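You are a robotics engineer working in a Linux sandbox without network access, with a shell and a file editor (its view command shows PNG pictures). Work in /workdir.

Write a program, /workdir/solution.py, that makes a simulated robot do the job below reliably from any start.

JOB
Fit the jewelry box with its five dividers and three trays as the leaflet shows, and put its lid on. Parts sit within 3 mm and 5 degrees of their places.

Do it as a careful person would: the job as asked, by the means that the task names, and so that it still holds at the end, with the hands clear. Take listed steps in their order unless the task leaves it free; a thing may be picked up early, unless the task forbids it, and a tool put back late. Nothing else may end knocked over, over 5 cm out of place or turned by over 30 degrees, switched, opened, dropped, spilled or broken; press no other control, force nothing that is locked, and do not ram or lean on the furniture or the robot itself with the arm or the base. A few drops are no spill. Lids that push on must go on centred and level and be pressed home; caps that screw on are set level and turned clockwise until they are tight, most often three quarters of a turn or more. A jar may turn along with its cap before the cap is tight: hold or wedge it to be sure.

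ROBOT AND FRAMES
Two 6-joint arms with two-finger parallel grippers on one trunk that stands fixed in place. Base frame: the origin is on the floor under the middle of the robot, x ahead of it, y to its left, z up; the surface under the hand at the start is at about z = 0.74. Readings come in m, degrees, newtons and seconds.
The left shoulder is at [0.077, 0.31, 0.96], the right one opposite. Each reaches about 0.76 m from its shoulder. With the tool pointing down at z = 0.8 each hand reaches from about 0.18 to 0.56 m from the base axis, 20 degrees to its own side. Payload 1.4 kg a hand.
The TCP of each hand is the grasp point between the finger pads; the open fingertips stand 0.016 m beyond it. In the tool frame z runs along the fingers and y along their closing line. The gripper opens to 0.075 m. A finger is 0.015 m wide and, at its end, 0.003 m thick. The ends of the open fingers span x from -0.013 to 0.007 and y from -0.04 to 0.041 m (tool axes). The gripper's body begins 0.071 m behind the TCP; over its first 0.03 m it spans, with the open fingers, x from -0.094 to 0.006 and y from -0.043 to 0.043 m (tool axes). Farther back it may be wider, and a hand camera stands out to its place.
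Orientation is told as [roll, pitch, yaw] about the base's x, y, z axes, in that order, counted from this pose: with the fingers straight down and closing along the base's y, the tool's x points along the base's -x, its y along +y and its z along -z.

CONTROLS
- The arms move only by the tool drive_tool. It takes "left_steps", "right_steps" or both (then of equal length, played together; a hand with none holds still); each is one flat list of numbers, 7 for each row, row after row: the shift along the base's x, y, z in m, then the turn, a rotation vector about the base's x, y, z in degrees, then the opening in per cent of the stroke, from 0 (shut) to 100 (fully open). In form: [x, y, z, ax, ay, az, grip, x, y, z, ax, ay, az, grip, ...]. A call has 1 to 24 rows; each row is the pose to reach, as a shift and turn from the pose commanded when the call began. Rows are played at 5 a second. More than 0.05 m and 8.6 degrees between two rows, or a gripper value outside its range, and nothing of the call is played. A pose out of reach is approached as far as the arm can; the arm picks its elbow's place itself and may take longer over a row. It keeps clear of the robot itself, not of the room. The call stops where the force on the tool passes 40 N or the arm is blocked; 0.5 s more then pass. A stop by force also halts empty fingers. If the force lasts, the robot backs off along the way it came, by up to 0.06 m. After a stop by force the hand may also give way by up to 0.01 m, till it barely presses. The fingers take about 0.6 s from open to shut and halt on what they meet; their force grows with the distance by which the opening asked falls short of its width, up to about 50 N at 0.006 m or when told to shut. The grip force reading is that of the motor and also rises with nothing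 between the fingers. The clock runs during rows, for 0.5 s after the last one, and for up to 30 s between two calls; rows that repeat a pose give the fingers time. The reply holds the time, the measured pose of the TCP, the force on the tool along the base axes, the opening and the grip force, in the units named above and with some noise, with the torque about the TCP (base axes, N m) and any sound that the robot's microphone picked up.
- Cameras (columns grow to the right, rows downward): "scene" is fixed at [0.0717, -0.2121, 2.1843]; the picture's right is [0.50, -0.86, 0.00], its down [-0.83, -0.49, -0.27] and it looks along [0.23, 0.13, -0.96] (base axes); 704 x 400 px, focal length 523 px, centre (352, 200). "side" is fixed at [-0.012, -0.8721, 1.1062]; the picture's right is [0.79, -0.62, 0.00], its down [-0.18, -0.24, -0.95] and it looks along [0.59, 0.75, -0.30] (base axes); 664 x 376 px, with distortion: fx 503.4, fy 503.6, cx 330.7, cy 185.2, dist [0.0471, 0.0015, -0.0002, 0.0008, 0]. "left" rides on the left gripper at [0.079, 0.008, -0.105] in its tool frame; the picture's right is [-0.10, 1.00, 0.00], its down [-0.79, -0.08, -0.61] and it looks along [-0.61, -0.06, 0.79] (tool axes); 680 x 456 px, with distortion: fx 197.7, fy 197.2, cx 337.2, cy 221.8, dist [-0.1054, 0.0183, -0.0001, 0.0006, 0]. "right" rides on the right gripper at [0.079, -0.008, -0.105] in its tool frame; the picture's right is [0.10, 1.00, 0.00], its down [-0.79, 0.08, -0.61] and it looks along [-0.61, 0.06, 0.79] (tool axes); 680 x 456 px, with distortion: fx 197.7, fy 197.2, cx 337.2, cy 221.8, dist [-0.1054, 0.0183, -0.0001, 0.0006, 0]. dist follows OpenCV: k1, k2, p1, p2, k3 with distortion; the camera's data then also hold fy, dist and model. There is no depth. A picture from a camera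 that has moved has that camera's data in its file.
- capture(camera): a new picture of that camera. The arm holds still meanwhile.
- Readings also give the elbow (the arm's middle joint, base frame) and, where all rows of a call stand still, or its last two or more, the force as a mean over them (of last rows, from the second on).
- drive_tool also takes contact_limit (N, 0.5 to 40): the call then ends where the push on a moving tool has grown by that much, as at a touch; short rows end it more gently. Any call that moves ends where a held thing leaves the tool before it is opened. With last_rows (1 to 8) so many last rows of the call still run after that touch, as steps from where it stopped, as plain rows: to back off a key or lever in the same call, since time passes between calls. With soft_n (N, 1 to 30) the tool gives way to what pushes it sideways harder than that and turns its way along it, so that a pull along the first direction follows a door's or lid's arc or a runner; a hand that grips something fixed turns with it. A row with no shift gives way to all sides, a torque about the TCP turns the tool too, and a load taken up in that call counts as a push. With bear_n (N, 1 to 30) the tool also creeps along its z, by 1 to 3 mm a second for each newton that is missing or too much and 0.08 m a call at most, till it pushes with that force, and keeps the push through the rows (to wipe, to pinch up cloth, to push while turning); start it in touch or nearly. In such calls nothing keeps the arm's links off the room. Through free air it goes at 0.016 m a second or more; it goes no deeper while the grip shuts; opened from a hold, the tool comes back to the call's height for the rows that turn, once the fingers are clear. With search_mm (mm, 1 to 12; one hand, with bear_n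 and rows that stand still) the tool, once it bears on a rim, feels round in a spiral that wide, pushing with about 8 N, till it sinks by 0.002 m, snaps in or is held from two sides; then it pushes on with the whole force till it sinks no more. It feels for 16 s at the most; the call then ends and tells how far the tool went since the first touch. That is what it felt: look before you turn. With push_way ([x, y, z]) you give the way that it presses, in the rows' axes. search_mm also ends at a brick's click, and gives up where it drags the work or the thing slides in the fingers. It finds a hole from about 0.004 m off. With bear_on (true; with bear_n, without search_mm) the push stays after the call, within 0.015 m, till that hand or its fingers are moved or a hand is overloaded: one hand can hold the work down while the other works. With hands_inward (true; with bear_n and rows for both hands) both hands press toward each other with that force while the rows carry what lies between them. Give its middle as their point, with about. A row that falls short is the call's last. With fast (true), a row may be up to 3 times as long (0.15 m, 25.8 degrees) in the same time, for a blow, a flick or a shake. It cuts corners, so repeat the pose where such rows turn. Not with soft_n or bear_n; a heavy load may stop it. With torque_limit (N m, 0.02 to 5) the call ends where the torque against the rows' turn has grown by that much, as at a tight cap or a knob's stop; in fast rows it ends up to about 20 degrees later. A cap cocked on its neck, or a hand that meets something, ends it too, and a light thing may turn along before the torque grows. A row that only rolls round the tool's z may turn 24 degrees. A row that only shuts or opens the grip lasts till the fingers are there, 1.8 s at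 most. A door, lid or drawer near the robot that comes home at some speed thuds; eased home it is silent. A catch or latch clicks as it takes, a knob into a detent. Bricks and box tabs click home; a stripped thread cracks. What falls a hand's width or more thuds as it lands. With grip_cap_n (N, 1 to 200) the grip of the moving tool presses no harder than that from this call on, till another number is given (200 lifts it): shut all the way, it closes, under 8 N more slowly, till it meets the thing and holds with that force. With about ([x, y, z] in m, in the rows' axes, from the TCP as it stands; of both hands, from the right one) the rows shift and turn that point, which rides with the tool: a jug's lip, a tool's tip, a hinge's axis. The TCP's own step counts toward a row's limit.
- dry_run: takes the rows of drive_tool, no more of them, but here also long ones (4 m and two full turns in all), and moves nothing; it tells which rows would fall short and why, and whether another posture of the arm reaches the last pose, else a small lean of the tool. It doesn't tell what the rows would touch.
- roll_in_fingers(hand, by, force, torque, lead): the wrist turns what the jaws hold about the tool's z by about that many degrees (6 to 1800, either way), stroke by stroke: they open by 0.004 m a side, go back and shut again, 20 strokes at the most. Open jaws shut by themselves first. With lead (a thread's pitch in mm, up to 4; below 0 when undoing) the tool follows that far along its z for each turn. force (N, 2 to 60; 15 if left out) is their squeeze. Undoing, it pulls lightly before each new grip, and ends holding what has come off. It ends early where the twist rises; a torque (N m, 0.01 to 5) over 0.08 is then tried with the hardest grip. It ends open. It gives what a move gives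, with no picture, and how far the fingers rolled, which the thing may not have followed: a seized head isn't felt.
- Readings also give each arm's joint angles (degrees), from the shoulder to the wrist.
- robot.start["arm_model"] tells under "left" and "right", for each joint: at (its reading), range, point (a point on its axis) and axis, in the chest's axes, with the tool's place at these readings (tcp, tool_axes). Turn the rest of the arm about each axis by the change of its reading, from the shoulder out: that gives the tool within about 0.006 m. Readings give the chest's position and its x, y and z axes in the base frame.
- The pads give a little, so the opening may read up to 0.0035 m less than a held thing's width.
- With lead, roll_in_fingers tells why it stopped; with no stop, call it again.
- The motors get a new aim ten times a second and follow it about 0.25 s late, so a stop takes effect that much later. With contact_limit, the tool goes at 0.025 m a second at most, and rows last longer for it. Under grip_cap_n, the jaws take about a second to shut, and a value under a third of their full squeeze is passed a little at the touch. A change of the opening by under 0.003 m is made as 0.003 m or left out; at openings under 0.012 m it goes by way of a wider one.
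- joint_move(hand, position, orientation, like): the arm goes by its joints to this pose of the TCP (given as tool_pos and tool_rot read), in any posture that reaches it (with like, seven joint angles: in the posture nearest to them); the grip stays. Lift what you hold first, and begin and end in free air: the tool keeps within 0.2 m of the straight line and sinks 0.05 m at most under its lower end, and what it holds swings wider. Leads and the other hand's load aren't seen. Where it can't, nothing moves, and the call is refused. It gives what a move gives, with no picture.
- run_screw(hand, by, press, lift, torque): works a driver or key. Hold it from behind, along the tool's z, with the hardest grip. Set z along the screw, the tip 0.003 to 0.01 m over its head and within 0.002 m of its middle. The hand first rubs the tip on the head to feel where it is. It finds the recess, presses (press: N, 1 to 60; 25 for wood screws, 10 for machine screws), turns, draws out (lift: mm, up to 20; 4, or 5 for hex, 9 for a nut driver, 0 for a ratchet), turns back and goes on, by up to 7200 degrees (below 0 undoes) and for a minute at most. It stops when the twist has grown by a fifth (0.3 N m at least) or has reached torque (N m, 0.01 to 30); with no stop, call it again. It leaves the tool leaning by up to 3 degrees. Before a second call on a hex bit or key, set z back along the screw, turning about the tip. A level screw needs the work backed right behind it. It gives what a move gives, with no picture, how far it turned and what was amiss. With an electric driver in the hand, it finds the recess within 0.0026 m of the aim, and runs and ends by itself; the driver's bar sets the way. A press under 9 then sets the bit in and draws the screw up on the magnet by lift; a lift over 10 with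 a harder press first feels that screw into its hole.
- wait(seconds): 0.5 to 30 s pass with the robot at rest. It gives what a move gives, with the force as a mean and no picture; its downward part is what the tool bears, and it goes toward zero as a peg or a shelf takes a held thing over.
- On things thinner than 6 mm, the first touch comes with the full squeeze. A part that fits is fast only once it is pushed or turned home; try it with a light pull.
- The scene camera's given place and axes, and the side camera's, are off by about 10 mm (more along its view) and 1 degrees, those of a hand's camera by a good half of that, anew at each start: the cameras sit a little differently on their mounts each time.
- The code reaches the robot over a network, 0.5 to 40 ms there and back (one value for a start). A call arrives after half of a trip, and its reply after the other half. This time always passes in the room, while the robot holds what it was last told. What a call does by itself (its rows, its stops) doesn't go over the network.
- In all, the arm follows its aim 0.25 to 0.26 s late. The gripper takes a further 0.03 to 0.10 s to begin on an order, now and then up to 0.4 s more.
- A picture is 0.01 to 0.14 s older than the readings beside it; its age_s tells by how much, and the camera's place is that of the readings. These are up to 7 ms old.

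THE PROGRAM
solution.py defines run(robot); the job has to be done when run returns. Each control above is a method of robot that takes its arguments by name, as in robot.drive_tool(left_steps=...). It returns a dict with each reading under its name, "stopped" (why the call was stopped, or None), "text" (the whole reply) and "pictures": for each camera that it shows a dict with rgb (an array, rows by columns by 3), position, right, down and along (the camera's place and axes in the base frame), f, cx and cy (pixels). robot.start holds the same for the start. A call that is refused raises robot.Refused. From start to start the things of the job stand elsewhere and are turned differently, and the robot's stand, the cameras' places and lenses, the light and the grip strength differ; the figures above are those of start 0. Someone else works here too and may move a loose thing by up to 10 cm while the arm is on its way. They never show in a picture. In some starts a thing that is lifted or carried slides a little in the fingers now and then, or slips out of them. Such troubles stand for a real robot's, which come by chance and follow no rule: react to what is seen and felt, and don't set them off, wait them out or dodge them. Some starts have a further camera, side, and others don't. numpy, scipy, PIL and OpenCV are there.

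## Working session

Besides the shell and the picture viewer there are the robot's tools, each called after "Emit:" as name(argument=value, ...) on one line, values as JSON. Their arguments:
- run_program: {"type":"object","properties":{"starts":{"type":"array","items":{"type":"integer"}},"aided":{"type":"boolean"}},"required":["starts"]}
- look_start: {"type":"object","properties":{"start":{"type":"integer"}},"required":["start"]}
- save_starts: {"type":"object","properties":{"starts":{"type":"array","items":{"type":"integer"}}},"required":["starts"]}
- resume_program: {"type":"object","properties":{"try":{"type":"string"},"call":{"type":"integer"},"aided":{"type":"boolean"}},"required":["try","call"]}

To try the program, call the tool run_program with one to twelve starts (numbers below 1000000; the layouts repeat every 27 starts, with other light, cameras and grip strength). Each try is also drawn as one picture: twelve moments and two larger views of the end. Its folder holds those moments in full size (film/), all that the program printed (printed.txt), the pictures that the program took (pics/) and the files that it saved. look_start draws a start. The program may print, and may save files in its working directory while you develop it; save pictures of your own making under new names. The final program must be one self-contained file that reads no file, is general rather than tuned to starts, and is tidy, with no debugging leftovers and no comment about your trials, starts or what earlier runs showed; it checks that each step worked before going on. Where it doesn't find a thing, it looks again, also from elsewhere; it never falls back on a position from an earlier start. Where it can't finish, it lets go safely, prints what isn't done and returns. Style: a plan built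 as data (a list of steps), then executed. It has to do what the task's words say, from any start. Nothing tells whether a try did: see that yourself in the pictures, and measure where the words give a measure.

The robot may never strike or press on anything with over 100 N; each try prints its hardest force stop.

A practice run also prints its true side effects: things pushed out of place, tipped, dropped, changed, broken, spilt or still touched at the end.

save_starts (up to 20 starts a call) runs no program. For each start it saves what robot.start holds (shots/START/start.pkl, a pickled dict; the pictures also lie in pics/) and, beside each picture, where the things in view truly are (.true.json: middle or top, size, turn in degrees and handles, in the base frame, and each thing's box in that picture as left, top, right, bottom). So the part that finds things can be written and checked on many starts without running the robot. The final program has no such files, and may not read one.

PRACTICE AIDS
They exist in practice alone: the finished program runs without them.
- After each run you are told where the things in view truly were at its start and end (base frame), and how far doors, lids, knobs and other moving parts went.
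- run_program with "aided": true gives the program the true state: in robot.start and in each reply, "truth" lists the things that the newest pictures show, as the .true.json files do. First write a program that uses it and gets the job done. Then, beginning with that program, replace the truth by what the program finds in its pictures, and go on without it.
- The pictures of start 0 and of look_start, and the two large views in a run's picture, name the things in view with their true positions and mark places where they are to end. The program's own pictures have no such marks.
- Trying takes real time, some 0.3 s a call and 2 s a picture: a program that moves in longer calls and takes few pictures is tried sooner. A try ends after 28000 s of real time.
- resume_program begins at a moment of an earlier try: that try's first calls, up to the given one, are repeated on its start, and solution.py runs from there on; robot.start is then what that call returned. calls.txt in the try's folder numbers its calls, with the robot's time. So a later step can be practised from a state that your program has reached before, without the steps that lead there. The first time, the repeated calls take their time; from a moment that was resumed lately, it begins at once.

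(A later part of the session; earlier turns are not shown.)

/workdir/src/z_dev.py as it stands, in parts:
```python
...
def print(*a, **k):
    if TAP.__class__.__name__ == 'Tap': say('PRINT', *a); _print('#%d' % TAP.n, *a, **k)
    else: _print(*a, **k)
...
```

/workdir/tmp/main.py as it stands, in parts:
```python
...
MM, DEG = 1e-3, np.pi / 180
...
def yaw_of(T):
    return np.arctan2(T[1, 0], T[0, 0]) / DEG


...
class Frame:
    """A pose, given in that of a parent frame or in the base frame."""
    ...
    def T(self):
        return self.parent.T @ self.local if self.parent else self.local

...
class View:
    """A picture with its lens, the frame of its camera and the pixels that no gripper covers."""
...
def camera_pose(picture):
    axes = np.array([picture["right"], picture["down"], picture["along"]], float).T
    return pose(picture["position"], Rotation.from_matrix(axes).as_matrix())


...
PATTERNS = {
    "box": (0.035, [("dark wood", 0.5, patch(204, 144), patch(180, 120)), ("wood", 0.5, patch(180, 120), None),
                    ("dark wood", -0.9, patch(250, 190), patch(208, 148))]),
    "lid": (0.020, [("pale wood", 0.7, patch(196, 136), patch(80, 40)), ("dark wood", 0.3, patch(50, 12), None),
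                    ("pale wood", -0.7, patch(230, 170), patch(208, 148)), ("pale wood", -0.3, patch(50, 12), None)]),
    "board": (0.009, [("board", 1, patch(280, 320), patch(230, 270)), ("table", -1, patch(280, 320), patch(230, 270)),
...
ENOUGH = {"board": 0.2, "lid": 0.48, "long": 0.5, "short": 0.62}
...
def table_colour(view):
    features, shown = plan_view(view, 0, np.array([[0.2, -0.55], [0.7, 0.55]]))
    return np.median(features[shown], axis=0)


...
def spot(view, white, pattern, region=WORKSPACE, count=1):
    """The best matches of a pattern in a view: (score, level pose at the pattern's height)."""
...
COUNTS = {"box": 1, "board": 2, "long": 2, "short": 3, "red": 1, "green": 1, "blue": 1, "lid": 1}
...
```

```bash
cd /workdir; cat build.py; cat src/z_dev.py; python build.py; timeout 500 python tmp/mock.py 8 | tail -5
```

```text
import sys,glob
def text(): return ''.join(open(f).read() for f in sorted(glob.glob('/workdir/src/[a-y]_*.py'))).rstrip()+'\n'
if __name__=='__main__':
    t=text(); open('/workdir/tmp/main.py','w').write(t)
    if len(sys.argv)>1:
        if sys.argv[1]=='dev': t+='\n'+open('/workdir/src/z_dev.py').read()
        for f in sys.argv[2:]: t+='\n'+open(f).read()
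        open('/workdir/solution.py','w').write(t)
    print(len(t.splitlines()),'lines')

# ======== dev hooks
import pickle, time, sys, os, traceback
np.set_printoptions(precision=1, suppress=True, linewidth=200)
U6 = spread(1, 1, 1, 1, 1, 1)
class Tap:
    def __init__(s, r):
        s.r, s.start, s.Refused, s.n, s.truth, s.log, s.t = r, r.start, r.Refused, 0, {}, [], 0
    def __getattr__(s, name):
        if name.startswith('__'): raise AttributeError(name)
        def call(**k):
            s.n += 1; r = getattr(s.r, name)(**k); s.t = r.get('time_s', s.t); s.last = r
            tr = r.get('truth') or []
            s.truth = tr['things'] if isinstance(tr, dict) else tr
            s.log.append((name, k, {a: b for a, b in r.items() if a != 'pictures'}))
            if r.get('stopped') or 'sound' in r.get('text', '').lower() or 'hear' in r.get('text', '').lower(): say('!!', r['stopped'], [l for l in r['text'].splitlines() if 'sound' in l.lower() or 'hear' in l.lower()])
            return r
        return call
TAP = None; T0 = time.time()
OUT = []
def say(*a):
    OUT.append(' '.join(['#%d' % TAP.n] + [str(x) for x in a]))
    if TAP.__class__.__name__ != 'Tap': __builtins__['print'](OUT[-1]) if isinstance(__builtins__, dict) else __builtins__.print(OUT[-1])
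    else: open('say.txt', 'a').write(OUT[-1] + '\n')
_print = print
def print(*a, **k):
    if TAP.__class__.__name__ == 'Tap': say('PRINT', *a); _print('#%d' % TAP.n, *a, **k)
    else: _print(*a, **k)
def wrap(cls, name, before=None, after=None):
    f = getattr(cls, name)
    def g(s, *a, **k):
        if before: before(s, *a, **k)
        r = f(s, *a, **k)
        if after: after(s, r, *a, **k)
        return r
    setattr(cls, name, g)
    for i, st in enumerate(PLAN):
        if st[1] is f: PLAN[i] = (st[0], g, st[2])
FITS = []
_fe = fit_edges
def fit_edges(view, edges, expected, doubt, around=None):
    f = _fe(view, edges, expected, doubt, around); FITS.append((edges, f, expected)); return f
class Dump(pickle.Pickler):
    def persistent_id(s, o):
        if isinstance(o, type) and o.__name__ in ('Worker', 'Arm', 'Frame', 'Belief', 'Thing', 'Grasp', 'View', 'Tap'): return 'class', o.__name__
        if isinstance(o, Kind): return 'kind', o.name
        if isinstance(o, Shape): return 'shape', next(k for k in KINDS if KINDS[k].shape is o)
        if isinstance(o, Tap): return 'tap', ''
class Load(pickle.Unpickler):
    def persistent_load(s, p): return {'class': lambda n: globals()[n], 'kind': KINDS.get, 'shape': lambda n: KINDS[n].shape, 'tap': lambda n: TAP}[p[0]](p[1])
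def snapshot(s, tag):
    views = [a.view for a in s.arms]
    for a in s.arms: a.view = None
    os.makedirs('snap', exist_ok=True)
    with open('snap/%s_%04d.pkl' % (tag, TAP.n), 'wb') as f: Dump(f).dump(s)
    for a, v in zip(s.arms, views): a.view = v
_pic = Cell.picture
def picture(s, camera):
    p = _pic(s, camera); snapshot(s, 'snap'); return p
Cell.picture = picture
_search = Cell.search
def search(s, arm, thing):
    k = len(FITS); f = _search(s, arm, thing)
    SEARCH.append('-' if f is None else '%.2f/%d/s%.0f' % (f.agreement, len([e for e, g, _ in FITS if g is f][0].points), f.surprise)); return f
Cell.search = search
_match = Cell.match
def match(s, arm, thing, **k):
    SEARCH.clear(); r = _match(s, arm, thing, **k)
    NOTE.append(arm.hand[0].upper() + ':' + thing.kind.name + ('X' if r == 0 else ' ' if r else '?') + '>'.join(SEARCH))
    return r
Cell.match = match
NOTE = []; SEARCH = []; GOAL = [None]
def rel(s, thing):
    return between(GOAL[0], inv(s.box.T) @ thing.T) / U6
TRUE = {'long': 'long', 'short': 'short', 'red': 'red', 'green': 'green', 'blue': 'blue', 'lid': 'jewelry box lid'}
def err(s, thing):
    b = [x for x in TAP.truth if x['name'] == 'jewelry box']; c = [x for x in TAP.truth if x['name'].startswith(TRUE[thing.kind.name])]
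    if not b or not c: return ''
    mid = apply(thing.T, thing.shape.bounds.mean(0)) - apply(s.box.T, s.box.shape.bounds.mean(0))
    d = min((np.subtract(x['centre'], b[0]['centre']) for x in c), key=lambda d: np.linalg.norm(d - mid))
    y = b[0]['yaw'] + 180 * round((yaw_of(s.box.T) - b[0]['yaw']) / 180)
    return 'ERR %s' % ((mid @ s.box.T[:3, :3] - d @ turn('z', y)[:3, :3]) / MM)
def noted(name):
    f = getattr(Worker, name)
    def g(s, *a):
        NOTE.clear(); FITS.clear()
        try: return f(s, *a)
        finally: say(name, ' '.join(NOTE), *(['rel', rel(s, a[0]), err(s, a[0])] if name == 'watch' else []))
    setattr(Worker, name, g)
noted('look'); noted('watch')
def a_exam(s, r, t): say('examined', t.kind.name, t.located, t.T[:3, 3] / MM, 'tilt %.0f' % (np.arccos(min(1, t.T[2, 2])) / DEG), NOTE[-1:], err(s, t), [(x['centre'], x['tilt']) for x in TAP.truth if x['name'].startswith(TRUE[t.kind.name])])
wrap(Cell, 'examine', lambda s, t: snapshot(s, 'exam'), a_exam)
def b_seat(s, arm, place, *a): GOAL[0] = place; snapshot(s, 'seat')
wrap(Worker, 'recover', lambda s: GOAL.__setitem__(0, None))
wrap(Worker, 'seat', b_seat, lambda s, r, *a: GOAL.__setitem__(0, None))
def b_put(s, *a): GOAL[0] = None; say('==== put_in', a, 't=%.0f real=%.0f' % (TAP.t, time.time() - T0)); snapshot(s, 'step')
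def true_rel(s, *_):
    if not TAP.truth: return
    b = [x for x in TAP.truth if x['name'] == 'jewelry box']
    if b:
        B = flat(*b[0]['centre'][:2], TABLE, b[0]['yaw'])
        say('truth', [(x['name'][:5], *(apply(inv(B), np.array(x['centre'])) / MM).round(1).tolist(), x['tilt']) for x in TAP.truth if x is not b[0] and np.hypot(*np.subtract(x['centre'], b[0]['centre'])[:2]) < .08])
wrap(Worker, 'put_in', b_put, true_rel)
wrap(Worker, 'approach', lambda s, t, g: say('approach', t.kind.name, g.arm.hand, 'pitch %.0f roll %d w %.1f cost %.1f' % (np.arccos(-g.tool[2, 2]) / DEG, g.roll, g.width / MM, g.cost), t.T[:3, 3] / MM, '%.0f' % yaw_of(t.T)))
wrap(Worker, 'grip', None, lambda s, g, t, c: say('gripped w %.1f' % (g.arm.width / MM), 'miss', as_step(inv(g.taking(t.T)) @ g.arm.tool.T) / U6, 'err', between(g.arm.read, g.arm.tool.T) / U6))
wrap(Worker, 'set_aside', lambda s, t, *a, **k: say('set_aside', t.kind.name))
wrap(Worker, 'check_hold', None, lambda s, r, a: say('hold', as_step(inv(FINGERTIPS) @ a.held.local @ a.grasp.tool @ FINGERTIPS) / U6, 'w %.1f' % (a.width / MM)))
wrap(Worker, 'slide_box', lambda s, B: say('slide', s.box.T[:2, 3] / MM, '%.0f' % yaw_of(s.box.T), '->', B[:2, 3] / MM, '%.0f' % yaw_of(B)), lambda s, r, B: say('box at', s.box.T[:3, 3] / MM, '%.0f' % yaw_of(s.box.T)))
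wrap(Cell, 'survey', None, lambda s, r: say('survey', ' '.join('%s(%.0f,%.0f,%.0f)' % (t.kind.name, *t.T[:2, 3] / MM, yaw_of(t.T)) if t.located else t.kind.name + '?' for t in s.things if t.parent is None)))
TRACE = []
def a_play(a, r, aims, **k):
    if GOAL[0] is not None and a.held: d = rel(WORKER[0], a.held); TRACE.append('%.1f,%.1f,%.1f|%.1f f%.1f' % (d[0], d[1], d[2], d[5], a.push(-UP)))
wrap(Arm, 'play', None, a_play)
def a_lower(a, r, *x, **k):
    if GOAL[0] is not None and a.held and (VERBOSE or not r or k.get('patience')): say('   lower', r, len(TRACE), ' ; '.join(TRACE[-(7 if k.get('patience') else 2):]), 'F', np.array(TAP.last.get(a.hand + '_force', 0)))
    TRACE.clear()
wrap(Arm, 'lower', None, a_lower)
wrap(Arm, 'wiggle', lambda *a: say('   wiggle'))
WORKER = [None]; VERBOSE = False
wrap(Worker, '__init__', None, lambda s, r, *a: WORKER.__setitem__(0, s))
_run = run
def run(robot):
    global TAP
    TAP = Tap(robot)
    try: _run(TAP)
    except Exception as e: say(traceback.format_exc()); print('CRASH', repr(e)[:150])
    finally: pickle.dump(TAP.log, open('log.pkl', 'wb')); print('end t=%.0f real=%.0f' % (TAP.t, time.time() - T0))
1705 lines
#762 done
#762 end t=497 real=53
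```

```bash
cd /workdir; python build.py final; cp solution.py tmp/final_a.py; rm -rf tmp/src_023; cp -r src tmp/src_023; tail -5 solution.py
```

```text
1705 lines
    worker, left = Worker(robot), list(PLAN)
    while left and attempt(worker, *left[0]):
        left.pop(0)
    attempt(worker, "clear the hands", Worker.finish, ())
    print("not done: " + "; ".join(step[0] for step in left) if left else "done")
```

Emit:
run_program(starts=[100,101,102,103,104,105,106,107,108,109,110,111])

```text
start 100: the program ran to its end; ended at 293 s after 128 calls; force stops 0; side effects: none; picture: runs/023_start100/film.png
truly, at the start (base frame, m): jewelry box middle [0.518, -0.023, 0.771], turned -117.0 degrees; long divider middle [0.543, 0.306, 0.763], turned -85.0 degrees; long divider middle [0.59, 0.31, 0.763], turned -85.0 degrees; short divider middle [0.399, 0.295, 0.763], turned -85.0 degrees; short divider middle [0.447, 0.299, 0.763], turned -85.0 degrees; short divider middle [0.495, 0.302, 0.763], turned -85.0 degrees; red-lined tray middle [0.416, -0.443, 0.758], turned 27.0 degrees; green-lined tray middle [0.295, -0.189, 0.754], turned 51.0 degrees; blue-lined tray middle [0.414, -0.327, 0.758], turned -94.0 degrees; jewelry box lid middle [0.575, -0.338, 0.766], turned -94.0 degrees; tray board middle [0.495, -0.333, 0.744], turned -94.0 degrees; divider board middle [0.519, 0.304, 0.749], turned -85.0 degrees
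truly, at the end (base frame, m): jewelry box middle [0.403, -0.008, 0.771], turned -103.0 degrees; long divider middle [0.543, 0.306, 0.763], turned -85.0 degrees; long divider middle [0.59, 0.31, 0.763], turned -85.0 degrees; short divider middle [0.399, 0.295, 0.763], turned -85.0 degrees; short divider middle [0.447, 0.299, 0.763], turned -85.0 degrees; short divider middle [0.495, 0.302, 0.763], turned -85.0 degrees; red-lined tray middle [0.416, -0.443, 0.758], turned 27.0 degrees; green-lined tray middle [0.295, -0.189, 0.754], turned 51.0 degrees; blue-lined tray middle [0.414, -0.327, 0.758], turned -94.0 degrees; jewelry box lid middle [0.575, -0.338, 0.766], turned -94.0 degrees; tray board middle [0.495, -0.333, 0.744], turned -94.0 degrees; divider board middle [0.519, 0.304, 0.749], turned -85.0 degrees
fit the far long divider: no grasp reaches the long
fit the far long divider: no grasp reaches the long
fit the far long divider: no grasp reaches the long
fit the far long divider: no grasp reaches the long
fit the far long divider: no grasp reaches the long
fit the far long divider: no grasp reaches the long
not done: fit the far long divider; fit the near long divider; fit the right short divider; fit the middle short divider; fit the left short divider; put the red tray on the left; put the green tray in the middle; put the blue tray on the right; put the lid on

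start 101: the program ran to its end; ended at 648 s after 676 calls; force stops 0; side effects: none; picture: runs/023_start101/film.png
truly, at the start (base frame, m): jewelry box middle [0.447, 0.097, 0.771], turned -116.0 degrees; long divider middle [0.546, 0.407, 0.763], turned -82.0 degrees; long divider middle [0.593, 0.414, 0.763], turned -82.0 degrees; short divider middle [0.403, 0.386, 0.763], turned -82.0 degrees; short divider middle [0.451, 0.393, 0.763], turned -82.0 degrees; short divider middle [0.498, 0.4, 0.763], turned -82.0 degrees; red-lined tray middle [0.446, -0.41, 0.754], turned -112.0 degrees; green-lined tray middle [0.643, 0.004, 0.749], turned 162.0 degrees; blue-lined tray middle [0.431, -0.283, 0.758], turned 78.0 degrees; jewelry box lid middle [0.658, -0.303, 0.766], turned -64.0 degrees; divider board middle [0.522, 0.404, 0.749], turned -82.0 degrees; tray board middle [0.545, -0.232, 0.744], turned -91.0 degrees
truly, at the end (base frame, m): jewelry box middle [0.402, 0.042, 0.771], turned -80.0 degrees; long divider middle [0.422, 0.046, 0.762], turned 100.0 degrees; long divider middle [0.382, 0.039, 0.762], turned 100.0 degrees; short divider middle [0.41, -0.002, 0.762], turned -170.0 degrees; short divider middle [0.402, 0.042, 0.762], turned -170.0 degrees; short divider middle [0.395, 0.086, 0.762], turned -170.0 degrees; red-lined tray middle [0.393, 0.1, 0.785], turned -80.0 degrees; green-lined tray middle [0.402, 0.042, 0.785], turned 101.0 degrees; blue-lined tray middle [0.431, -0.283, 0.758], turned 78.0 degrees; jewelry box lid middle [0.658, -0.303, 0.766], turned -64.0 degrees; divider board middle [0.524, 0.404, 0.749], turned -82.0 degrees
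put the blue tray on the right: no grasp reaches the blue
put the blue tray on the right: no grasp reaches the blue
put the blue tray on the right: no grasp reaches the blue
put the blue tray on the right: no grasp reaches the blue
put the blue tray on the right: no grasp reaches the blue
put the blue tray on the right: no grasp reaches the blue
not done: put the blue tray on the right; put the lid on

start 102: the program ran to its end; ended at 786 s after 795 calls; force stops 0; side effects: none; picture: runs/023_start102/film.png
truly, at the start (base frame, m): jewelry box middle [0.488, 0.072, 0.771], turned -90.0 degrees; long divider middle [0.54, 0.397, 0.763], turned -101.0 degrees; long divider middle [0.588, 0.388, 0.763], turned -101.0 degrees; short divider middle [0.399, 0.425, 0.763], turned -101.0 degrees; short divider middle [0.446, 0.416, 0.763], turned -101.0 degrees; short divider middle [0.493, 0.407, 0.763], turned -101.0 degrees; red-lined tray middle [0.473, -0.412, 0.755], turned 3.0 degrees; green-lined tray middle [0.344, -0.106, 0.758], turned 74.0 degrees; blue-lined tray middle [0.411, -0.27, 0.758], turned -61.0 degrees; jewelry box lid middle [0.596, -0.22, 0.766], turned -83.0 degrees; tray board middle [0.516, -0.229, 0.744], turned -83.0 degrees; divider board middle [0.517, 0.402, 0.749], turned -101.0 degrees
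truly, at the end (base frame, m): jewelry box middle [0.355, 0.044, 0.771], turned -103.0 degrees; long divider middle [0.375, 0.039, 0.762], turned 77.0 degrees; long divider middle [0.335, 0.048, 0.762], turned -103.0 degrees; short divider middle [0.345, 0.0, 0.762], turned 167.0 degrees; short divider middle [0.355, 0.044, 0.762], turned 167.0 degrees; short divider middle [0.365, 0.087, 0.762], turned 167.0 degrees; red-lined tray middle [0.368, 0.102, 0.785], turned 77.0 degrees; green-lined tray middle [0.354, 0.043, 0.785], turned 77.0 degrees; blue-lined tray middle [0.342, -0.015, 0.785], turned 77.0 degrees; jewelry box lid middle [0.356, 0.044, 0.814], turned -103.0 degrees; divider board middle [0.518, 0.402, 0.749], turned -101.0 degrees
done

start 103: the program ran to its end; ended at 810 s after 855 calls; force stops 0; side effects: none; picture: runs/023_start103/film.png
truly, at the start (base frame, m): jewelry box middle [0.466, 0.167, 0.771], turned -78.0 degrees; long divider middle [0.55, 0.446, 0.763], turned -90.0 degrees; long divider middle [0.598, 0.446, 0.763], turned -90.0 degrees; short divider middle [0.406, 0.445, 0.763], turned -90.0 degrees; short divider middle [0.454, 0.445, 0.763], turned -90.0 degrees; short divider middle [0.502, 0.446, 0.763], turned -90.0 degrees; red-lined tray middle [0.299, -0.308, 0.749], turned 48.0 degrees; green-lined tray middle [0.462, -0.025, 0.755], turned 91.0 degrees; blue-lined tray middle [0.453, -0.177, 0.758], turned -90.0 degrees; jewelry box lid middle [0.692, -0.216, 0.766], turned -30.0 degrees; tray board middle [0.535, -0.177, 0.744], turned -90.0 degrees; divider board middle [0.526, 0.446, 0.749], turned -90.0 degrees
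truly, at the end (base frame, m): jewelry box middle [0.344, 0.116, 0.771], turned -79.0 degrees; long divider middle [0.364, 0.12, 0.762], turned -79.0 degrees; long divider middle [0.323, 0.112, 0.762], turned -79.0 degrees; short divider middle [0.352, 0.072, 0.762], turned -169.0 degrees; short divider middle [0.343, 0.116, 0.762], turned -169.0 degrees; short divider middle [0.335, 0.161, 0.762], turned 11.0 degrees; red-lined tray middle [0.332, 0.175, 0.785], turned 101.0 degrees; green-lined tray middle [0.344, 0.116, 0.785], turned 101.0 degrees; blue-lined tray middle [0.355, 0.058, 0.785], turned -79.0 degrees; jewelry box lid middle [0.344, 0.117, 0.814], turned 101.0 degrees; divider board middle [0.528, 0.446, 0.749], turned -90.0 degrees
done

start 104: the program ran to its end; ended at 792 s after 818 calls; force stops 0; side effects: none; picture: runs/023_start104/film.png
truly, at the start (base frame, m): jewelry box middle [0.459, -0.041, 0.771], turned -65.0 degrees; long divider middle [0.557, 0.261, 0.763], turned -84.0 degrees; long divider middle [0.605, 0.266, 0.763], turned -84.0 degrees; short divider middle [0.414, 0.245, 0.763], turned -84.0 degrees; short divider middle [0.461, 0.25, 0.763], turned -84.0 degrees; short divider middle [0.509, 0.255, 0.763], turned -84.0 degrees; red-lined tray middle [0.632, -0.227, 0.758], turned 79.0 degrees; green-lined tray middle [0.369, -0.22, 0.758], turned -85.0 degrees; blue-lined tray middle [0.435, -0.345, 0.758], turned -95.0 degrees; jewelry box lid middle [0.633, -0.433, 0.766], turned -91.0 degrees; tray board middle [0.516, -0.352, 0.744], turned -95.0 degrees; divider board middle [0.533, 0.258, 0.749], turned -84.0 degrees
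truly, at the end (base frame, m): jewelry box middle [0.378, -0.007, 0.771], turned -101.0 degrees; long divider middle [0.399, -0.01, 0.762], turned 79.0 degrees; long divider middle [0.358, -0.002, 0.762], turned 79.0 degrees; short divider middle [0.37, -0.051, 0.762], turned 169.0 degrees; short divider middle [0.379, -0.006, 0.762], turned 169.0 degrees; short divider middle [0.387, 0.038, 0.762], turned 169.0 degrees; red-lined tray middle [0.39, 0.052, 0.785], turned 79.0 degrees; green-lined tray middle [0.379, -0.008, 0.785], turned -101.0 degrees; blue-lined tray middle [0.366, -0.064, 0.785], turned -101.0 degrees; jewelry box lid middle [0.379, -0.006, 0.814], turned -101.0 degrees; tray board middle [0.516, -0.352, 0.744], turned -95.0 degrees; divider board middle [0.533, 0.258, 0.749], turned -84.0 degrees
done

start 105: the program ran to its end; ended at 791 s after 824 calls; force stops 0; side effects: none; picture: runs/023_start105/film.png
truly, at the start (base frame, m): jewelry box middle [0.466, 0.037, 0.771], turned -97.0 degrees; long divider middle [0.544, 0.347, 0.763], turned -100.0 degrees; long divider middle [0.591, 0.339, 0.763], turned -100.0 degrees; short divider middle [0.402, 0.371, 0.763], turned -100.0 degrees; short divider middle [0.449, 0.363, 0.763], turned -100.0 degrees; short divider middle [0.496, 0.355, 0.763], turned -100.0 degrees; red-lined tray middle [0.395, -0.401, 0.758], turned 178.0 degrees; green-lined tray middle [0.414, -0.119, 0.755], turned 89.0 degrees; blue-lined tray middle [0.415, -0.276, 0.758], turned -92.0 degrees; jewelry box lid middle [0.573, -0.252, 0.766], turned 79.0 degrees; tray board middle [0.497, -0.279, 0.744], turned -92.0 degrees; divider board middle [0.52, 0.351, 0.749], turned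 -100.0 degrees
truly, at the end (base frame, m): jewelry box middle [0.382, 0.053, 0.771], turned -81.0 degrees; long divider middle [0.402, 0.056, 0.762], turned 99.0 degrees; long divider middle [0.361, 0.05, 0.762], turned -81.0 degrees; short divider middle [0.389, 0.008, 0.762], turned -171.0 degrees; short divider middle [0.381, 0.053, 0.762], turned -172.0 degrees; short divider middle [0.375, 0.097, 0.762], turned -171.0 degrees; red-lined tray middle [0.373, 0.111, 0.785], turned -82.0 degrees; green-lined tray middle [0.381, 0.052, 0.785], turned 99.0 degrees; blue-lined tray middle [0.391, -0.005, 0.785], turned -81.0 degrees; jewelry box lid middle [0.381, 0.053, 0.814], turned 99.0 degrees; divider board middle [0.521, 0.351, 0.749], turned -100.0 degrees; tray board middle [0.497, -0.279, 0.744], turned -92.0 degrees
slide the box within reach of both arms: the box is not where it was
done

start 106: the program ran to its end; ended at 106 s after 46 calls; force stops 0; side effects: none; picture: runs/023_start106/film.png
truly, at the start (base frame, m): jewelry box middle [0.549, 0.094, 0.771], turned -113.0 degrees; long divider middle [0.617, 0.385, 0.763], turned -90.0 degrees; long divider middle [0.665, 0.385, 0.763], turned -90.0 degrees; short divider middle [0.473, 0.385, 0.763], turned -90.0 degrees; short divider middle [0.521, 0.385, 0.763], turned -90.0 degrees; short divider middle [0.569, 0.385, 0.763], turned -90.0 degrees; red-lined tray middle [0.368, -0.313, 0.756], turned -96.0 degrees; green-lined tray middle [0.36, -0.041, 0.753], turned 86.0 degrees; blue-lined tray middle [0.45, -0.182, 0.758], turned 72.0 degrees; jewelry box lid middle [0.7, -0.264, 0.766], turned 27.0 degrees; tray board middle [0.548, -0.221, 0.744],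 turned -94.0 degrees; divider board middle [0.593, 0.385, 0.749], turned -90.0 degrees
truly, at the end (base frame, m): jewelry box middle [0.35, 0.117, 0.771], turned -103.0 degrees; long divider middle [0.617, 0.385, 0.763], turned -90.0 degrees; long divider middle [0.665, 0.385, 0.763], turned -90.0 degrees; short divider middle [0.473, 0.385, 0.763], turned -90.0 degrees; short divider middle [0.521, 0.385, 0.763], turned -90.0 degrees; short divider middle [0.569, 0.385, 0.763], turned -90.0 degrees; red-lined tray middle [0.368, -0.313, 0.756], turned -96.0 degrees; green-lined tray middle [0.36, -0.041, 0.753], turned 86.0 degrees; blue-lined tray middle [0.45, -0.182, 0.758], turned 72.0 degrees; jewelry box lid middle [0.7, -0.264, 0.766], turned 27.0 degrees; divider board middle [0.593, 0.385, 0.749], turned -90.0 degrees
fit the far long divider: no grasp reaches the long
fit the far long divider: no grasp reaches the long
fit the far long divider: no grasp reaches the long
fit the far long divider: no grasp reaches the long
fit the far long divider: no grasp reaches the long
fit the far long divider: no grasp reaches the long
not done: fit the far long divider; fit the near long divider; fit the right short divider; fit the middle short divider; fit the left short divider; put the red tray on the left; put the green tray in the middle; put the blue tray on the right; put the lid on

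start 107: the program ran to its end; ended at 736 s after 782 calls; force stops 0; side effects: none; picture: runs/023_start107/film.png
truly, at the start (base frame, m): jewelry box middle [0.48, 0.145, 0.771], turned -109.0 degrees; long divider middle [0.566, 0.462, 0.763], turned -92.0 degrees; long divider middle [0.614, 0.46, 0.763], turned -92.0 degrees; short divider middle [0.422, 0.467, 0.763], turned -92.0 degrees; short divider middle [0.47, 0.466, 0.763], turned -92.0 degrees; short divider middle [0.518, 0.464, 0.763], turned -92.0 degrees; red-lined tray middle [0.462, -0.182, 0.758], turned 152.0 degrees; green-lined tray middle [0.322, -0.074, 0.749], turned -174.0 degrees; blue-lined tray middle [0.572, -0.037, 0.758], turned 113.0 degrees; jewelry box lid middle [0.668, -0.206, 0.766], turned 8.0 degrees; tray board middle [0.543, -0.15, 0.744], turned -89.0 degrees; divider board middle [0.542, 0.463, 0.749], turned -92.0 degrees
truly, at the end (base frame, m): jewelry box middle [0.372, 0.116, 0.771], turned -102.0 degrees; long divider middle [0.393, 0.112, 0.762], turned -102.0 degrees; long divider middle [0.352, 0.12, 0.762], turned -102.0 degrees; short divider middle [0.363, 0.072, 0.762], turned 168.0 degrees; short divider middle [0.372, 0.116, 0.762], turned 168.0 degrees; short divider middle [0.382, 0.16, 0.762], turned 168.0 degrees; red-lined tray middle [0.386, 0.174, 0.785], turned -102.0 degrees; green-lined tray middle [0.373, 0.115, 0.785], turned 78.0 degrees; blue-lined tray middle [0.36, 0.058, 0.785], turned 78.0 degrees; jewelry box lid middle [0.372, 0.116, 0.814], turned 78.0 degrees; divider board middle [0.541, 0.463, 0.749], turned -92.0 degrees
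done

start 108: the program ran to its end; ended at 784 s after 823 calls; force stops 0; side effects: none; picture: runs/023_start108/film.png
truly, at the start (base frame, m): jewelry box middle [0.486, -0.009, 0.771], turned -102.0 degrees; long divider middle [0.557, 0.311, 0.763], turned -97.0 degrees; long divider middle [0.605, 0.306, 0.763], turned -97.0 degrees; short divider middle [0.414, 0.327, 0.763], turned -97.0 degrees; short divider middle [0.462, 0.322, 0.763], turned -97.0 degrees; short divider middle [0.509, 0.316, 0.763], turned -97.0 degrees; red-lined tray middle [0.432, -0.477, 0.756], turned -172.0 degrees; green-lined tray middle [0.54, -0.197, 0.758], turned -105.0 degrees; blue-lined tray middle [0.392, -0.286, 0.758], turned -50.0 degrees; jewelry box lid middle [0.648, -0.369, 0.766], turned 12.0 degrees; divider board middle [0.533, 0.314, 0.749], turned -97.0 degrees; tray board middle [0.52, -0.314, 0.744], turned -87.0 degrees
truly, at the end (base frame, m): jewelry box middle [0.403, 0.018, 0.771], turned -101.0 degrees; long divider middle [0.424, 0.014, 0.762], turned 79.0 degrees; long divider middle [0.383, 0.022, 0.762], turned -101.0 degrees; short divider middle [0.395, -0.026, 0.762], turned 169.0 degrees; short divider middle [0.404, 0.018, 0.762], turned 169.0 degrees; short divider middle [0.412, 0.063, 0.762], turned 169.0 degrees; red-lined tray middle [0.416, 0.077, 0.785], turned -101.0 degrees; green-lined tray middle [0.404, 0.017, 0.785], turned -101.0 degrees; blue-lined tray middle [0.391, -0.04, 0.785], turned 79.0 degrees; jewelry box lid middle [0.404, 0.018, 0.814], turned 79.0 degrees; tray board middle [0.52, -0.314, 0.744], turned -87.0 degrees; divider board middle [0.536, 0.313, 0.749], turned -97.0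 degrees
put the green tray in the middle: the fingers did not get round the green
done

start 109: the program ran to its end; ended at 797 s after 836 calls; force stops 0; side effects: none; picture: runs/023_start109/film.png
truly, at the start (base frame, m): jewelry box middle [0.503, 0.11, 0.771], turned -72.0 degrees; long divider middle [0.594, 0.389, 0.763], turned -92.0 degrees; long divider middle [0.642, 0.387, 0.763], turned -92.0 degrees; short divider middle [0.45, 0.395, 0.763], turned -92.0 degrees; short divider middle [0.498, 0.393, 0.763], turned -92.0 degrees; short divider middle [0.546, 0.391, 0.763], turned -92.0 degrees; red-lined tray middle [0.545, -0.28, 0.758], turned 35.0 degrees; green-lined tray middle [0.683, 0.01, 0.749], turned -117.0 degrees; blue-lined tray middle [0.471, -0.121, 0.758], turned 48.0 degrees; jewelry box lid middle [0.706, -0.259, 0.766], turned 78.0 degrees; tray board middle [0.579, -0.215, 0.744], turned -92.0 degrees; divider board middle [0.57, 0.39, 0.749], turned -92.0 degrees
truly, at the end (base frame, m): jewelry box middle [0.377, 0.072, 0.771], turned -80.0 degrees; long divider middle [0.397, 0.076, 0.762], turned -80.0 degrees; long divider middle [0.357, 0.069, 0.762], turned -80.0 degrees; short divider middle [0.385, 0.028, 0.762], turned -170.0 degrees; short divider middle [0.377, 0.072, 0.762], turned -170.0 degrees; short divider middle [0.369, 0.117, 0.762], turned 10.0 degrees; red-lined tray middle [0.367, 0.13, 0.785], turned 100.0 degrees; green-lined tray middle [0.378, 0.071, 0.785], turned -80.0 degrees; blue-lined tray middle [0.388, 0.013, 0.785], turned 100.0 degrees; jewelry box lid middle [0.377, 0.073, 0.814], turned 100.0 degrees; divider board middle [0.57, 0.39, 0.749], turned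 -93.0 degrees
done

start 110: the program ran to its end; ended at 650 s after 561 calls; force stops 0; side effects: none; picture: runs/023_start110/film.png
truly, at the start (base frame, m): jewelry box middle [0.514, 0.123, 0.771], turned -97.0 degrees; long divider middle [0.542, 0.443, 0.763], turned -104.0 degrees; long divider middle [0.588, 0.431, 0.763], turned -104.0 degrees; short divider middle [0.402, 0.477, 0.763], turned -104.0 degrees; short divider middle [0.448, 0.465, 0.763], turned -104.0 degrees; short divider middle [0.495, 0.454, 0.763], turned -104.0 degrees; red-lined tray middle [0.319, 0.011, 0.754], turned 88.0 degrees; green-lined tray middle [0.347, -0.091, 0.757], turned -65.0 degrees; blue-lined tray middle [0.562, -0.108, 0.758], turned 162.0 degrees; jewelry box lid middle [0.386, -0.319, 0.764], turned -111.0 degrees; divider board middle [0.518, 0.448, 0.749], turned -104.0 degrees; tray board middle [0.507, -0.162, 0.744], turned -93.0 degrees
truly, at the end (base frame, m): jewelry box middle [0.365, 0.093, 0.771], turned -91.0 degrees; long divider middle [0.385, 0.092, 0.762], turned 89.0 degrees; long divider middle [0.344, 0.093, 0.762], turned 89.0 degrees; short divider middle [0.364, 0.048, 0.762], turned 179.0 degrees; short divider middle [0.391, 0.479, 0.758], turned -103.0 degrees; short divider middle [0.365, 0.093, 0.762], turned 179.0 degrees; red-lined tray middle [0.338, 0.28, 0.749], turned 90.0 degrees; green-lined tray middle [0.347, -0.091, 0.757], turned -65.0 degrees; blue-lined tray middle [0.562, -0.108, 0.758], turned 162.0 degrees; jewelry box lid middle [0.386, -0.319, 0.764], turned -111.0 degrees; divider board middle [0.489, 0.456, 0.749], turned -103.0 degrees
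slide the box within reach of both arms: the red is not where it was
fit the right short divider: the left arm stopped: stopped in row 4 (left hand): the held thing left the tool; the commanded pose is now the measured one
fit the left short divider: the short is not where it was
fit the left short divider: the fingers did not get round the short
fit the left short divider: the fingers did not get round the short
fit the left short divider: the fingers did not get round the short
fit the left short divider: the fingers did not get round the short
fit the left short divider: the fingers did not get round the short
not done: fit the left short divider; put the red tray on the left; put the green tray in the middle; put the blue tray on the right; put the lid on

start 111: the program ran to its end; ended at 760 s after 791 calls; force stops 0; side effects: none; picture: runs/023_start111/film.png
truly, at the start (base frame, m): jewelry box middle [0.455, 0.001, 0.771], turned -109.0 degrees; long divider middle [0.541, 0.309, 0.763], turned -92.0 degrees; long divider middle [0.589, 0.307, 0.763], turned -92.0 degrees; short divider middle [0.397, 0.313, 0.763], turned -92.0 degrees; short divider middle [0.445, 0.311, 0.763], turned -92.0 degrees; short divider middle [0.493, 0.31, 0.763], turned -92.0 degrees; red-lined tray middle [0.333, -0.467, 0.756], turned 180.0 degrees; green-lined tray middle [0.355, -0.231, 0.758], turned 130.0 degrees; blue-lined tray middle [0.413, -0.347, 0.758], turned -85.0 degrees; jewelry box lid middle [0.597, -0.353, 0.766], turned 11.0 degrees; divider board middle [0.517, 0.309, 0.749], turned -92.0 degrees; tray board middle [0.495, -0.34, 0.744], turned -85.0 degrees
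truly, at the end (base frame, m): jewelry box middle [0.4, 0.0, 0.771], turned -101.0 degrees; long divider middle [0.42, -0.004, 0.762], turned 79.0 degrees; long divider middle [0.38, 0.004, 0.762], turned -101.0 degrees; short divider middle [0.391, -0.044, 0.762], turned 169.0 degrees; short divider middle [0.4, 0.0, 0.762], turned 169.0 degrees; short divider middle [0.409, 0.045, 0.762], turned 169.0 degrees; red-lined tray middle [0.411, 0.058, 0.785], turned -101.0 degrees; green-lined tray middle [0.4, 0.0, 0.785], turned -102.0 degrees; blue-lined tray middle [0.388, -0.058, 0.785], turned -102.0 degrees; jewelry box lid middle [0.4, 0.001, 0.814], turned 79.0 degrees; tray board middle [0.495, -0.34, 0.744], turned -85.0 degrees; divider board middle [0.518, 0.309, 0.749], turned -92.0 degrees
done
```

View /workdir/runs/023_start100/film.png

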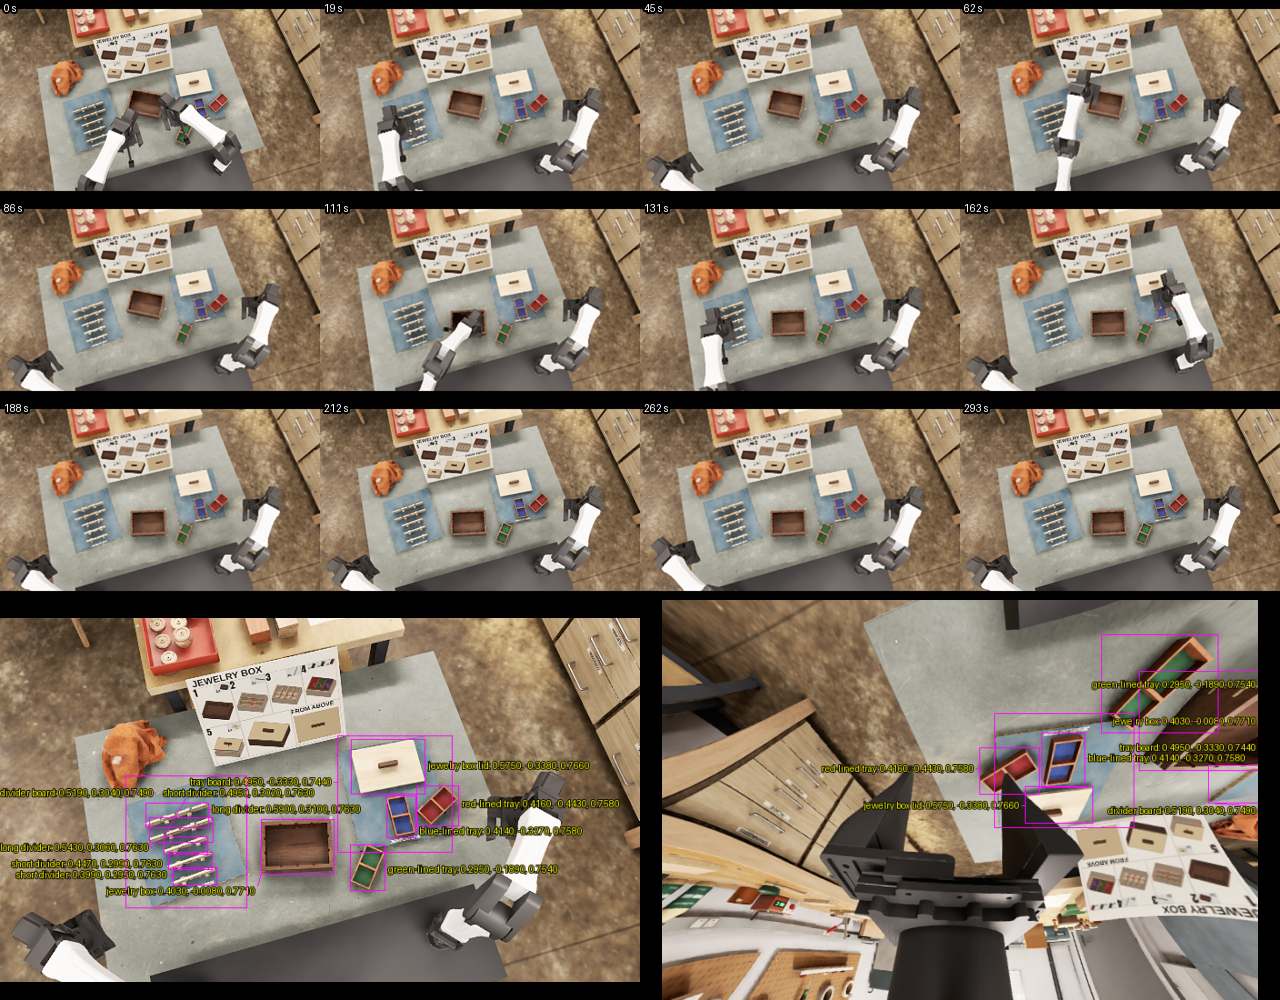

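```bash
cd /workdir; ls runs/023_start100 runs/023_start100/pics | head -60; cat runs/023_start100/calls.txt | cut -c1-150 | sed -n '1,130p'
```

```text
runs/023_start100:
calls.txt
film
film.png
pics
printed.txt
solution.py

runs/023_start100/pics:
000_left.json
000_left.png
000_right.json
000_right.png
000_scene.json
000_scene.png
000_side.json
000_side.png
004_scene.json
004_scene.png
008_left.json
008_left.png
013_right.json
013_right.png
019_left.json
019_left.png
025_right.json
025_right.png
032_left.json
032_left.png
040_right.json
040_right.png
048_left.json
048_left.png
052_left.json
052_left.png
065_left.json
065_left.png
073_left.json
073_left.png
077_scene.json
077_scene.png
081_left.json
081_left.png
086_right.json
086_right.png
088_scene.json
088_scene.png
092_left.json
092_left.png
097_right.json
097_right.png
099_scene.json
099_scene.png
103_left.json
103_left.png
107_right.json
107_right.png
112_left.json
112_left.png
117_right.json
1 4.5 s drive_tool
2 8.1 s drive_tool
3 8.1 s capture
4 19.2 s drive_tool
5 20.2 s wait
6 20.2 s capture
7 24.9 s drive_tool
8 27.5 s drive_tool
9 28.5 s wait
10 28.5 s capture
11 32.7 s drive_tool
12 37.7 s drive_tool
13 38.8 s wait
14 38.8 s capture
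15 44.6 s drive_tool
16 49.3 s drive_tool
17 50.4 s wait
18 50.4 s capture
19 56.5 s drive_tool
20 61.8 s drive_tool
21 63.2 s drive_tool
22 64.2 s wait
23 64.2 s capture
24 70.1 s drive_tool
25 71.5 s drive_tool
26 76.8 s drive_tool
27 77.5 s drive_tool
28 78.6 s wait
29 78.6 s capture
30 85.7 s drive_tool
31 86.5 s drive_tool
32 91.8 s drive_tool
33 93.2 s drive_tool
34 94.3 s wait
35 94.3 s capture
36 95.9 s drive_tool
37 96.9 s wait
38 96.9 s capture
39 97.8 s drive_tool
40 98.6 s drive_tool
41 99.3 s drive_tool
42 100.2 s drive_tool
43 101.0 s drive_tool
44 101.7 s drive_tool
45 102.5 s drive_tool
46 103.2 s drive_tool
47 103.9 s drive_tool
48 104.7 s drive_tool
49 105.7 s wait
50 105.7 s capture
51 107.2 s drive_tool
52 110.9 s drive_tool
53 111.7 s drive_tool
54 113.0 s drive_tool
55 114.3 s drive_tool
56 115.3 s wait
57 115.3 s capture
58 121.9 s drive_tool
59 122.7 s drive_tool
60 122.7 s capture
61 131.4 s drive_tool
62 132.4 s wait
63 132.4 s capture
64 136.6 s drive_tool
65 139.2 s drive_tool
66 140.2 s wait
67 140.2 s capture
68 144.2 s drive_tool
69 144.6 s capture
70 153.1 s drive_tool
71 154.1 s wait
72 154.2 s capture
73 157.9 s drive_tool
74 160.5 s drive_tool
75 161.5 s wait
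76 161.5 s capture
77 165.8 s drive_tool
78 166.1 s capture
79 175.0 s drive_tool
80 176.0 s wait
81 176.1 s capture
82 180.2 s drive_tool
83 182.7 s drive_tool
84 183.7 s wait
85 183.8 s capture
86 187.6 s drive_tool
87 192.6 s drive_tool
88 193.6 s wait
89 193.7 s capture
90 200.0 s drive_tool
91 204.8 s drive_tool
92 205.8 s wait
93 205.8 s capture
94 211.9 s drive_tool
95 212.2 s capture
96 222.7 s drive_tool
97 223.7 s wait
98 223.7 s capture
99 228.2 s drive_tool
100 230.7 s drive_tool
101 231.7 s wait
102 231.8 s capture
103 236.0 s drive_tool
104 240.9 s drive_tool
105 241.9 s wait
106 241.9 s capture
107 248.6 s drive_tool
108 253.3 s drive_tool
109 254.4 s wait
110 254.4 s capture
111 260.9 s drive_tool
112 262.4 s drive_tool
113 263.5 s wait
114 263.5 s capture
115 266.3 s drive_tool
116 267.8 s drive_tool
117 268.9 s wait
118 268.9 s capture
119 271.3 s drive_tool
120 271.6 s capture
121 280.4 s drive_tool
122 281.4 s wait
123 281.4 s capture
124 285.4 s drive_tool
125 287.9 s drive_tool
126 289.0 s wait
127 289.0 s capture
128 293.0 s drive_tool
```

```bash
cd /workdir; cat tmp/dev.py | head -60; cat tmp/mock.py | head -80; ls tmp/*.py
```

```text
import sys,pickle,glob,json,os
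src=open('/workdir/tmp/main.py').read()+'\n'+open('/workdir/src/z_dev.py').read()
exec(compile(src,'devsol','exec'),globals())
sys.path.insert(0,'/workdir/tmp')
from mont import mont
class _T: n=0; t=0; truth=[]
TAP=_T()
Worker.failures=0; CUR=[0,0]
def snap(run,n,tag='snap'):
    s=Load(open(glob.glob(f'/workdir/runs/{run}/snap/{tag}_{n:04d}.pkl')[0],'rb')).load(); WORKER[0]=s; TAP.wait=TAP.__dict__.get('wait') or (lambda **k: next(r for _,_,r in log(CUR[0])[CUR[1]-1::-1] if 'left_tool_pos' in r)); CUR[:]=run,n; return s
def pic(run,n):
    k=sorted(int(x[-8:-4]) for x in glob.glob(f'/workdir/runs/{run}/snap/snap_*')).index(n); f=sorted((x for x in glob.glob(f'/workdir/runs/{run}/pics/*.png') if '/000_' not in x),key=lambda x:int(os.path.basename(x).split('_')[0]))[k]; d=json.load(open(f[:-3]+'json')); d['rgb']=cv2.imread(f)[...,::-1].copy(); d['name']=f.split('_')[-1][:-4]; return d
def log(run): return pickle.load(open(glob.glob(f'/workdir/runs/{run}/log.pkl')[0],'rb'))
def overlay(p,view,fits,scale=2):
    im=cv2.resize(p['rgb'][...,::-1],None,fx=scale,fy=scale,interpolation=cv2.INTER_CUBIC)
    for e,f,ex in fits:
        px,n,_=e.project(view,f.M); o,w=edge_offsets(view,e,px,n,1.5)
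        for q,a,b in zip(px,o,w): cv2.circle(im,tuple(np.round(((q+.5)*scale-.5)*8).astype(int).tolist()),7,(0,255,0) if b>0 and abs(a)<.8 else (0,0,255),-1,cv2.LINE_AA,3)
    return im
# smoke test of solution.py (dev build) with a kinematic mock robot; usage: mock.py start
import sys,os,pickle,shutil
src=open('/workdir/solution.py').read(); i=sys.argv[1]
start=pickle.load(open(f'/workdir/shots/{i}/start.pkl','rb'))
d=f'/tmp/mock{i}'; shutil.rmtree(d,ignore_errors=True); os.makedirs(d); os.chdir(d)
exec(compile(src,'solution.py','exec'),globals())
class Mock:
    class Refused(Exception): pass
    def __init__(s):
        s.start=start; s.T={h:Arm.reading(type('A',(),{'hand':h}),start) for h in SIDE}; s.w={h:.075 for h in SIDE}; s.t=0
        s.mount={h:inv(s.T[h])@camera_pose(start['pictures'][h]) for h in SIDE}
    def drive_tool(s,**k):
        r={'stopped':None,'text':'','time_s':s.t}
        for h in SIDE:
            if h+'_steps' in k:
                rows=np.reshape(k[h+'_steps'],(-1,7)); assert len(rows)<=24 and (rows[:,6]>=0).all() and (rows[:,6]<=100).all()
                dd=np.diff(np.r_[np.zeros((1,7)),rows],axis=0)
                Rs=Rotation.from_rotvec(np.r_[np.zeros((1,3)),rows[:,3:6]]*DEG)
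                assert np.linalg.norm(dd[:,:3],axis=1).max()<=.05 and (Rs[1:]*Rs[:-1].inv()).magnitude().max()<=8.6*DEG,'row too long'
                s.T[h]=moved(s.T[h],rows[-1,:6]*np.repeat([1,DEG],3)); s.t+=.2*len(rows)+.5
                s.w[h]=rows[-1,6]*.00075 if rows[-1,6]>0 else (G[0].width if G[0] and G[0].arm.hand==h else 0)
            r[h+'_tool_pos']=s.T[h][:3,3].tolist(); r[h+'_tool_rot']=Rotation.from_matrix(s.T[h][:3,:3]@DOWN[:3,:3].T).as_euler('xyz',degrees=True).tolist()
            r[h+'_gripper_width']=s.w[h]; r[h+'_force']=[0,0,0]
        return r
    def wait(s,seconds): return s.drive_tool()
    def capture(s,camera):
        p=dict(start['pictures'][camera])
        if camera in SIDE:
            C=s.T[camera]@s.mount[camera]; p.update(position=C[:3,3],right=C[:3,0],down=C[:3,1],along=C[:3,2])
        return {'pictures':{camera:p},'text':''}
G=[None]
_g=Worker.grip
def grip(s,t,choose):
    def c(): G[0]=choose(); return G[0]
    return _g(s,t,c)
Worker.grip=grip
def fit_edges(view,edges,expected,doubt,around=None):
    if view.camera is None: return _fe(view,edges,expected,doubt,around)
    f=Fit(expected,np.diag(spread(.5,.5,.5,.3,.3,.3)**-2),RANDOM.uniform(.7,1),1); FITS.append((edges,f,expected)); return f
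_scan=Cell.scan; N=[0]
def scan(s,view,white,things):
    N[0]+=1
    return _scan(s,view,white,[t for t in things if N[0]==1 or t.kind.name not in('box','long','short')])
Cell.scan=scan
_lg=Worker.let_go
def lg(s,arm,parent):
    t=arm.held
    if parent: t.local=inv(arm.tool.T)@s.box.T@GOAL[0]
    _lg(s,arm,parent)
Worker.let_go=lg
_rec=Worker.recover
def rec(s):
    if 'DROPPED' in globals() and DROPPED:
        for a in s.arms: a.width=0 if a.held else a.width
    _rec(s)
Worker.recover=rec
snapshot=lambda *a:None
run(Mock())
t=open('say.txt').read()
if 'Traceback' in t: _print(t[t.index('Traceback'):][-1500:])
tmp/base.py
tmp/base2.py
tmp/calls.py
tmp/cmp.py
tmp/creep.py
tmp/creep2.py
tmp/creep3.py
tmp/dev.py
tmp/ed.py
tmp/fake.py
tmp/final_a.py
tmp/fing.py
tmp/fing2.py
tmp/geo1.py
tmp/geo2.py
tmp/geo3.py
tmp/geo4.py
tmp/geo5.py
tmp/grip.py
tmp/h_work_with_post.py
tmp/kin.py
tmp/kin0.py
tmp/main.py
tmp/mock.py
tmp/mont.py
tmp/plan0.py
tmp/reach.py
tmp/replay.py
tmp/rp2.py
tmp/rp3.py
tmp/t_a.py
tmp/t_body.py
tmp/t_body2.py
tmp/t_err.py
tmp/t_f.py
tmp/t_j.py
tmp/t_joint.py
tmp/t_meet.py
tmp/t_mount.py
tmp/t_moves.py
tmp/t_plan.py
tmp/t_post.py
tmp/t_prof.py
tmp/t_reach.py
tmp/t_servo.py
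tmp/t_servo2.py
tmp/t_servo3.py
tmp/t_servo4.py
tmp/t_shape.py
tmp/t_site.py
tmp/t_spot.py
tmp/t_v.py
tmp/t_w.py
tmp/track.py
tmp/vis.py
tmp/x_bias.py
tmp/x_drop.py
tmp/x_meet.py
tmp/x_servo.py
```

View /workdir/runs/023_start100/pics/004_scene.png

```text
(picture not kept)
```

```bash
cd /workdir; cat > tmp/t_s1.py <<'EOF'
exec(open('/workdir/tmp/main.py').read())
import sys,json,glob
np.set_printoptions(precision=2,suppress=True,linewidth=200)
def load(f):
    d=json.load(open(f[:-3]+'json')); d['rgb']=cv2.imread(f)[...,::-1].copy(); return d
for f in sys.argv[1:]:
    p=load(f); v=View(p,Frame(camera_pose(p))); w=table_colour(v); print(f,w)
    for name in COUNTS:
        print('  ',name,ENOUGH.get(name,.55),' '.join('%.2f(%.0f,%.0f,%.0f)'%(s,*T[:2,3]/MM,yaw_of(T)) for s,T in spot(v,w,PATTERNS[name],count=COUNTS[name]+3)))
EOF
python tmp/t_s1.py runs/023_start100/pics/004_scene.png runs/023_start106/pics/004_scene.png $(ls runs/023_start101/pics/*scene.png | sed -n '2p;$p')
```

```text
runs/023_start100/pics/004_scene.png [-0.93  0.19  0.07]
   box 0.55 0.90(510,-17,63) 0.66(755,-665,0) 0.63(480,640,-1) 0.62(465,-665,-1)
   board 0.2 0.71(512,308,94) 0.37(488,-325,87) 0.00(575,735,94) -0.00(858,-740,96) -0.01(255,723,97)
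   long 0.5 0.53(700,-142,87) 0.50(780,-242,169) 0.48(708,75,92) 0.47(585,310,95) 0.46(538,308,95)
   short 0.62 0.62(395,295,95) 0.59(442,300,95) 0.59(490,302,95) 0.53(700,-110,81) 0.52(555,-415,-1) 0.51(568,-237,-1)
   red 0.55 0.93(410,-438,27) 0.42(385,-385,26) 0.41(438,-488,28) 0.20(462,-440,123)
   green 0.55 0.90(290,-182,51) 0.41(248,-145,48) 0.40(335,-220,50) 0.20(692,-668,83)
   blue 0.55 0.77(408,-320,86) 0.36(350,-315,85) 0.34(465,-322,88) 0.23(385,-362,12)
   lid 0.48 0.95(568,-330,85) 0.36(548,50,92) 0.33(775,-5,87) 0.27(758,-605,1)Traceback (most recent call last):
  File "/workdir/tmp/t_s1.py", line 7, in <module>
    p=load(f); v=View(p,Frame(camera_pose(p))); w=table_colour(v); print(f,w)
  File "/workdir/tmp/t_s1.py", line 5, in load
    d=json.load(open(f[:-3]+'json')); d['rgb']=cv2.imread(f)[...,::-1].copy(); return d
                ~~~~^^^^^^^^^^^^^^^
FileNotFoundError: [Errno 2] No such file or directory: 'runs/023_start106/pics/004_scene.json'
```

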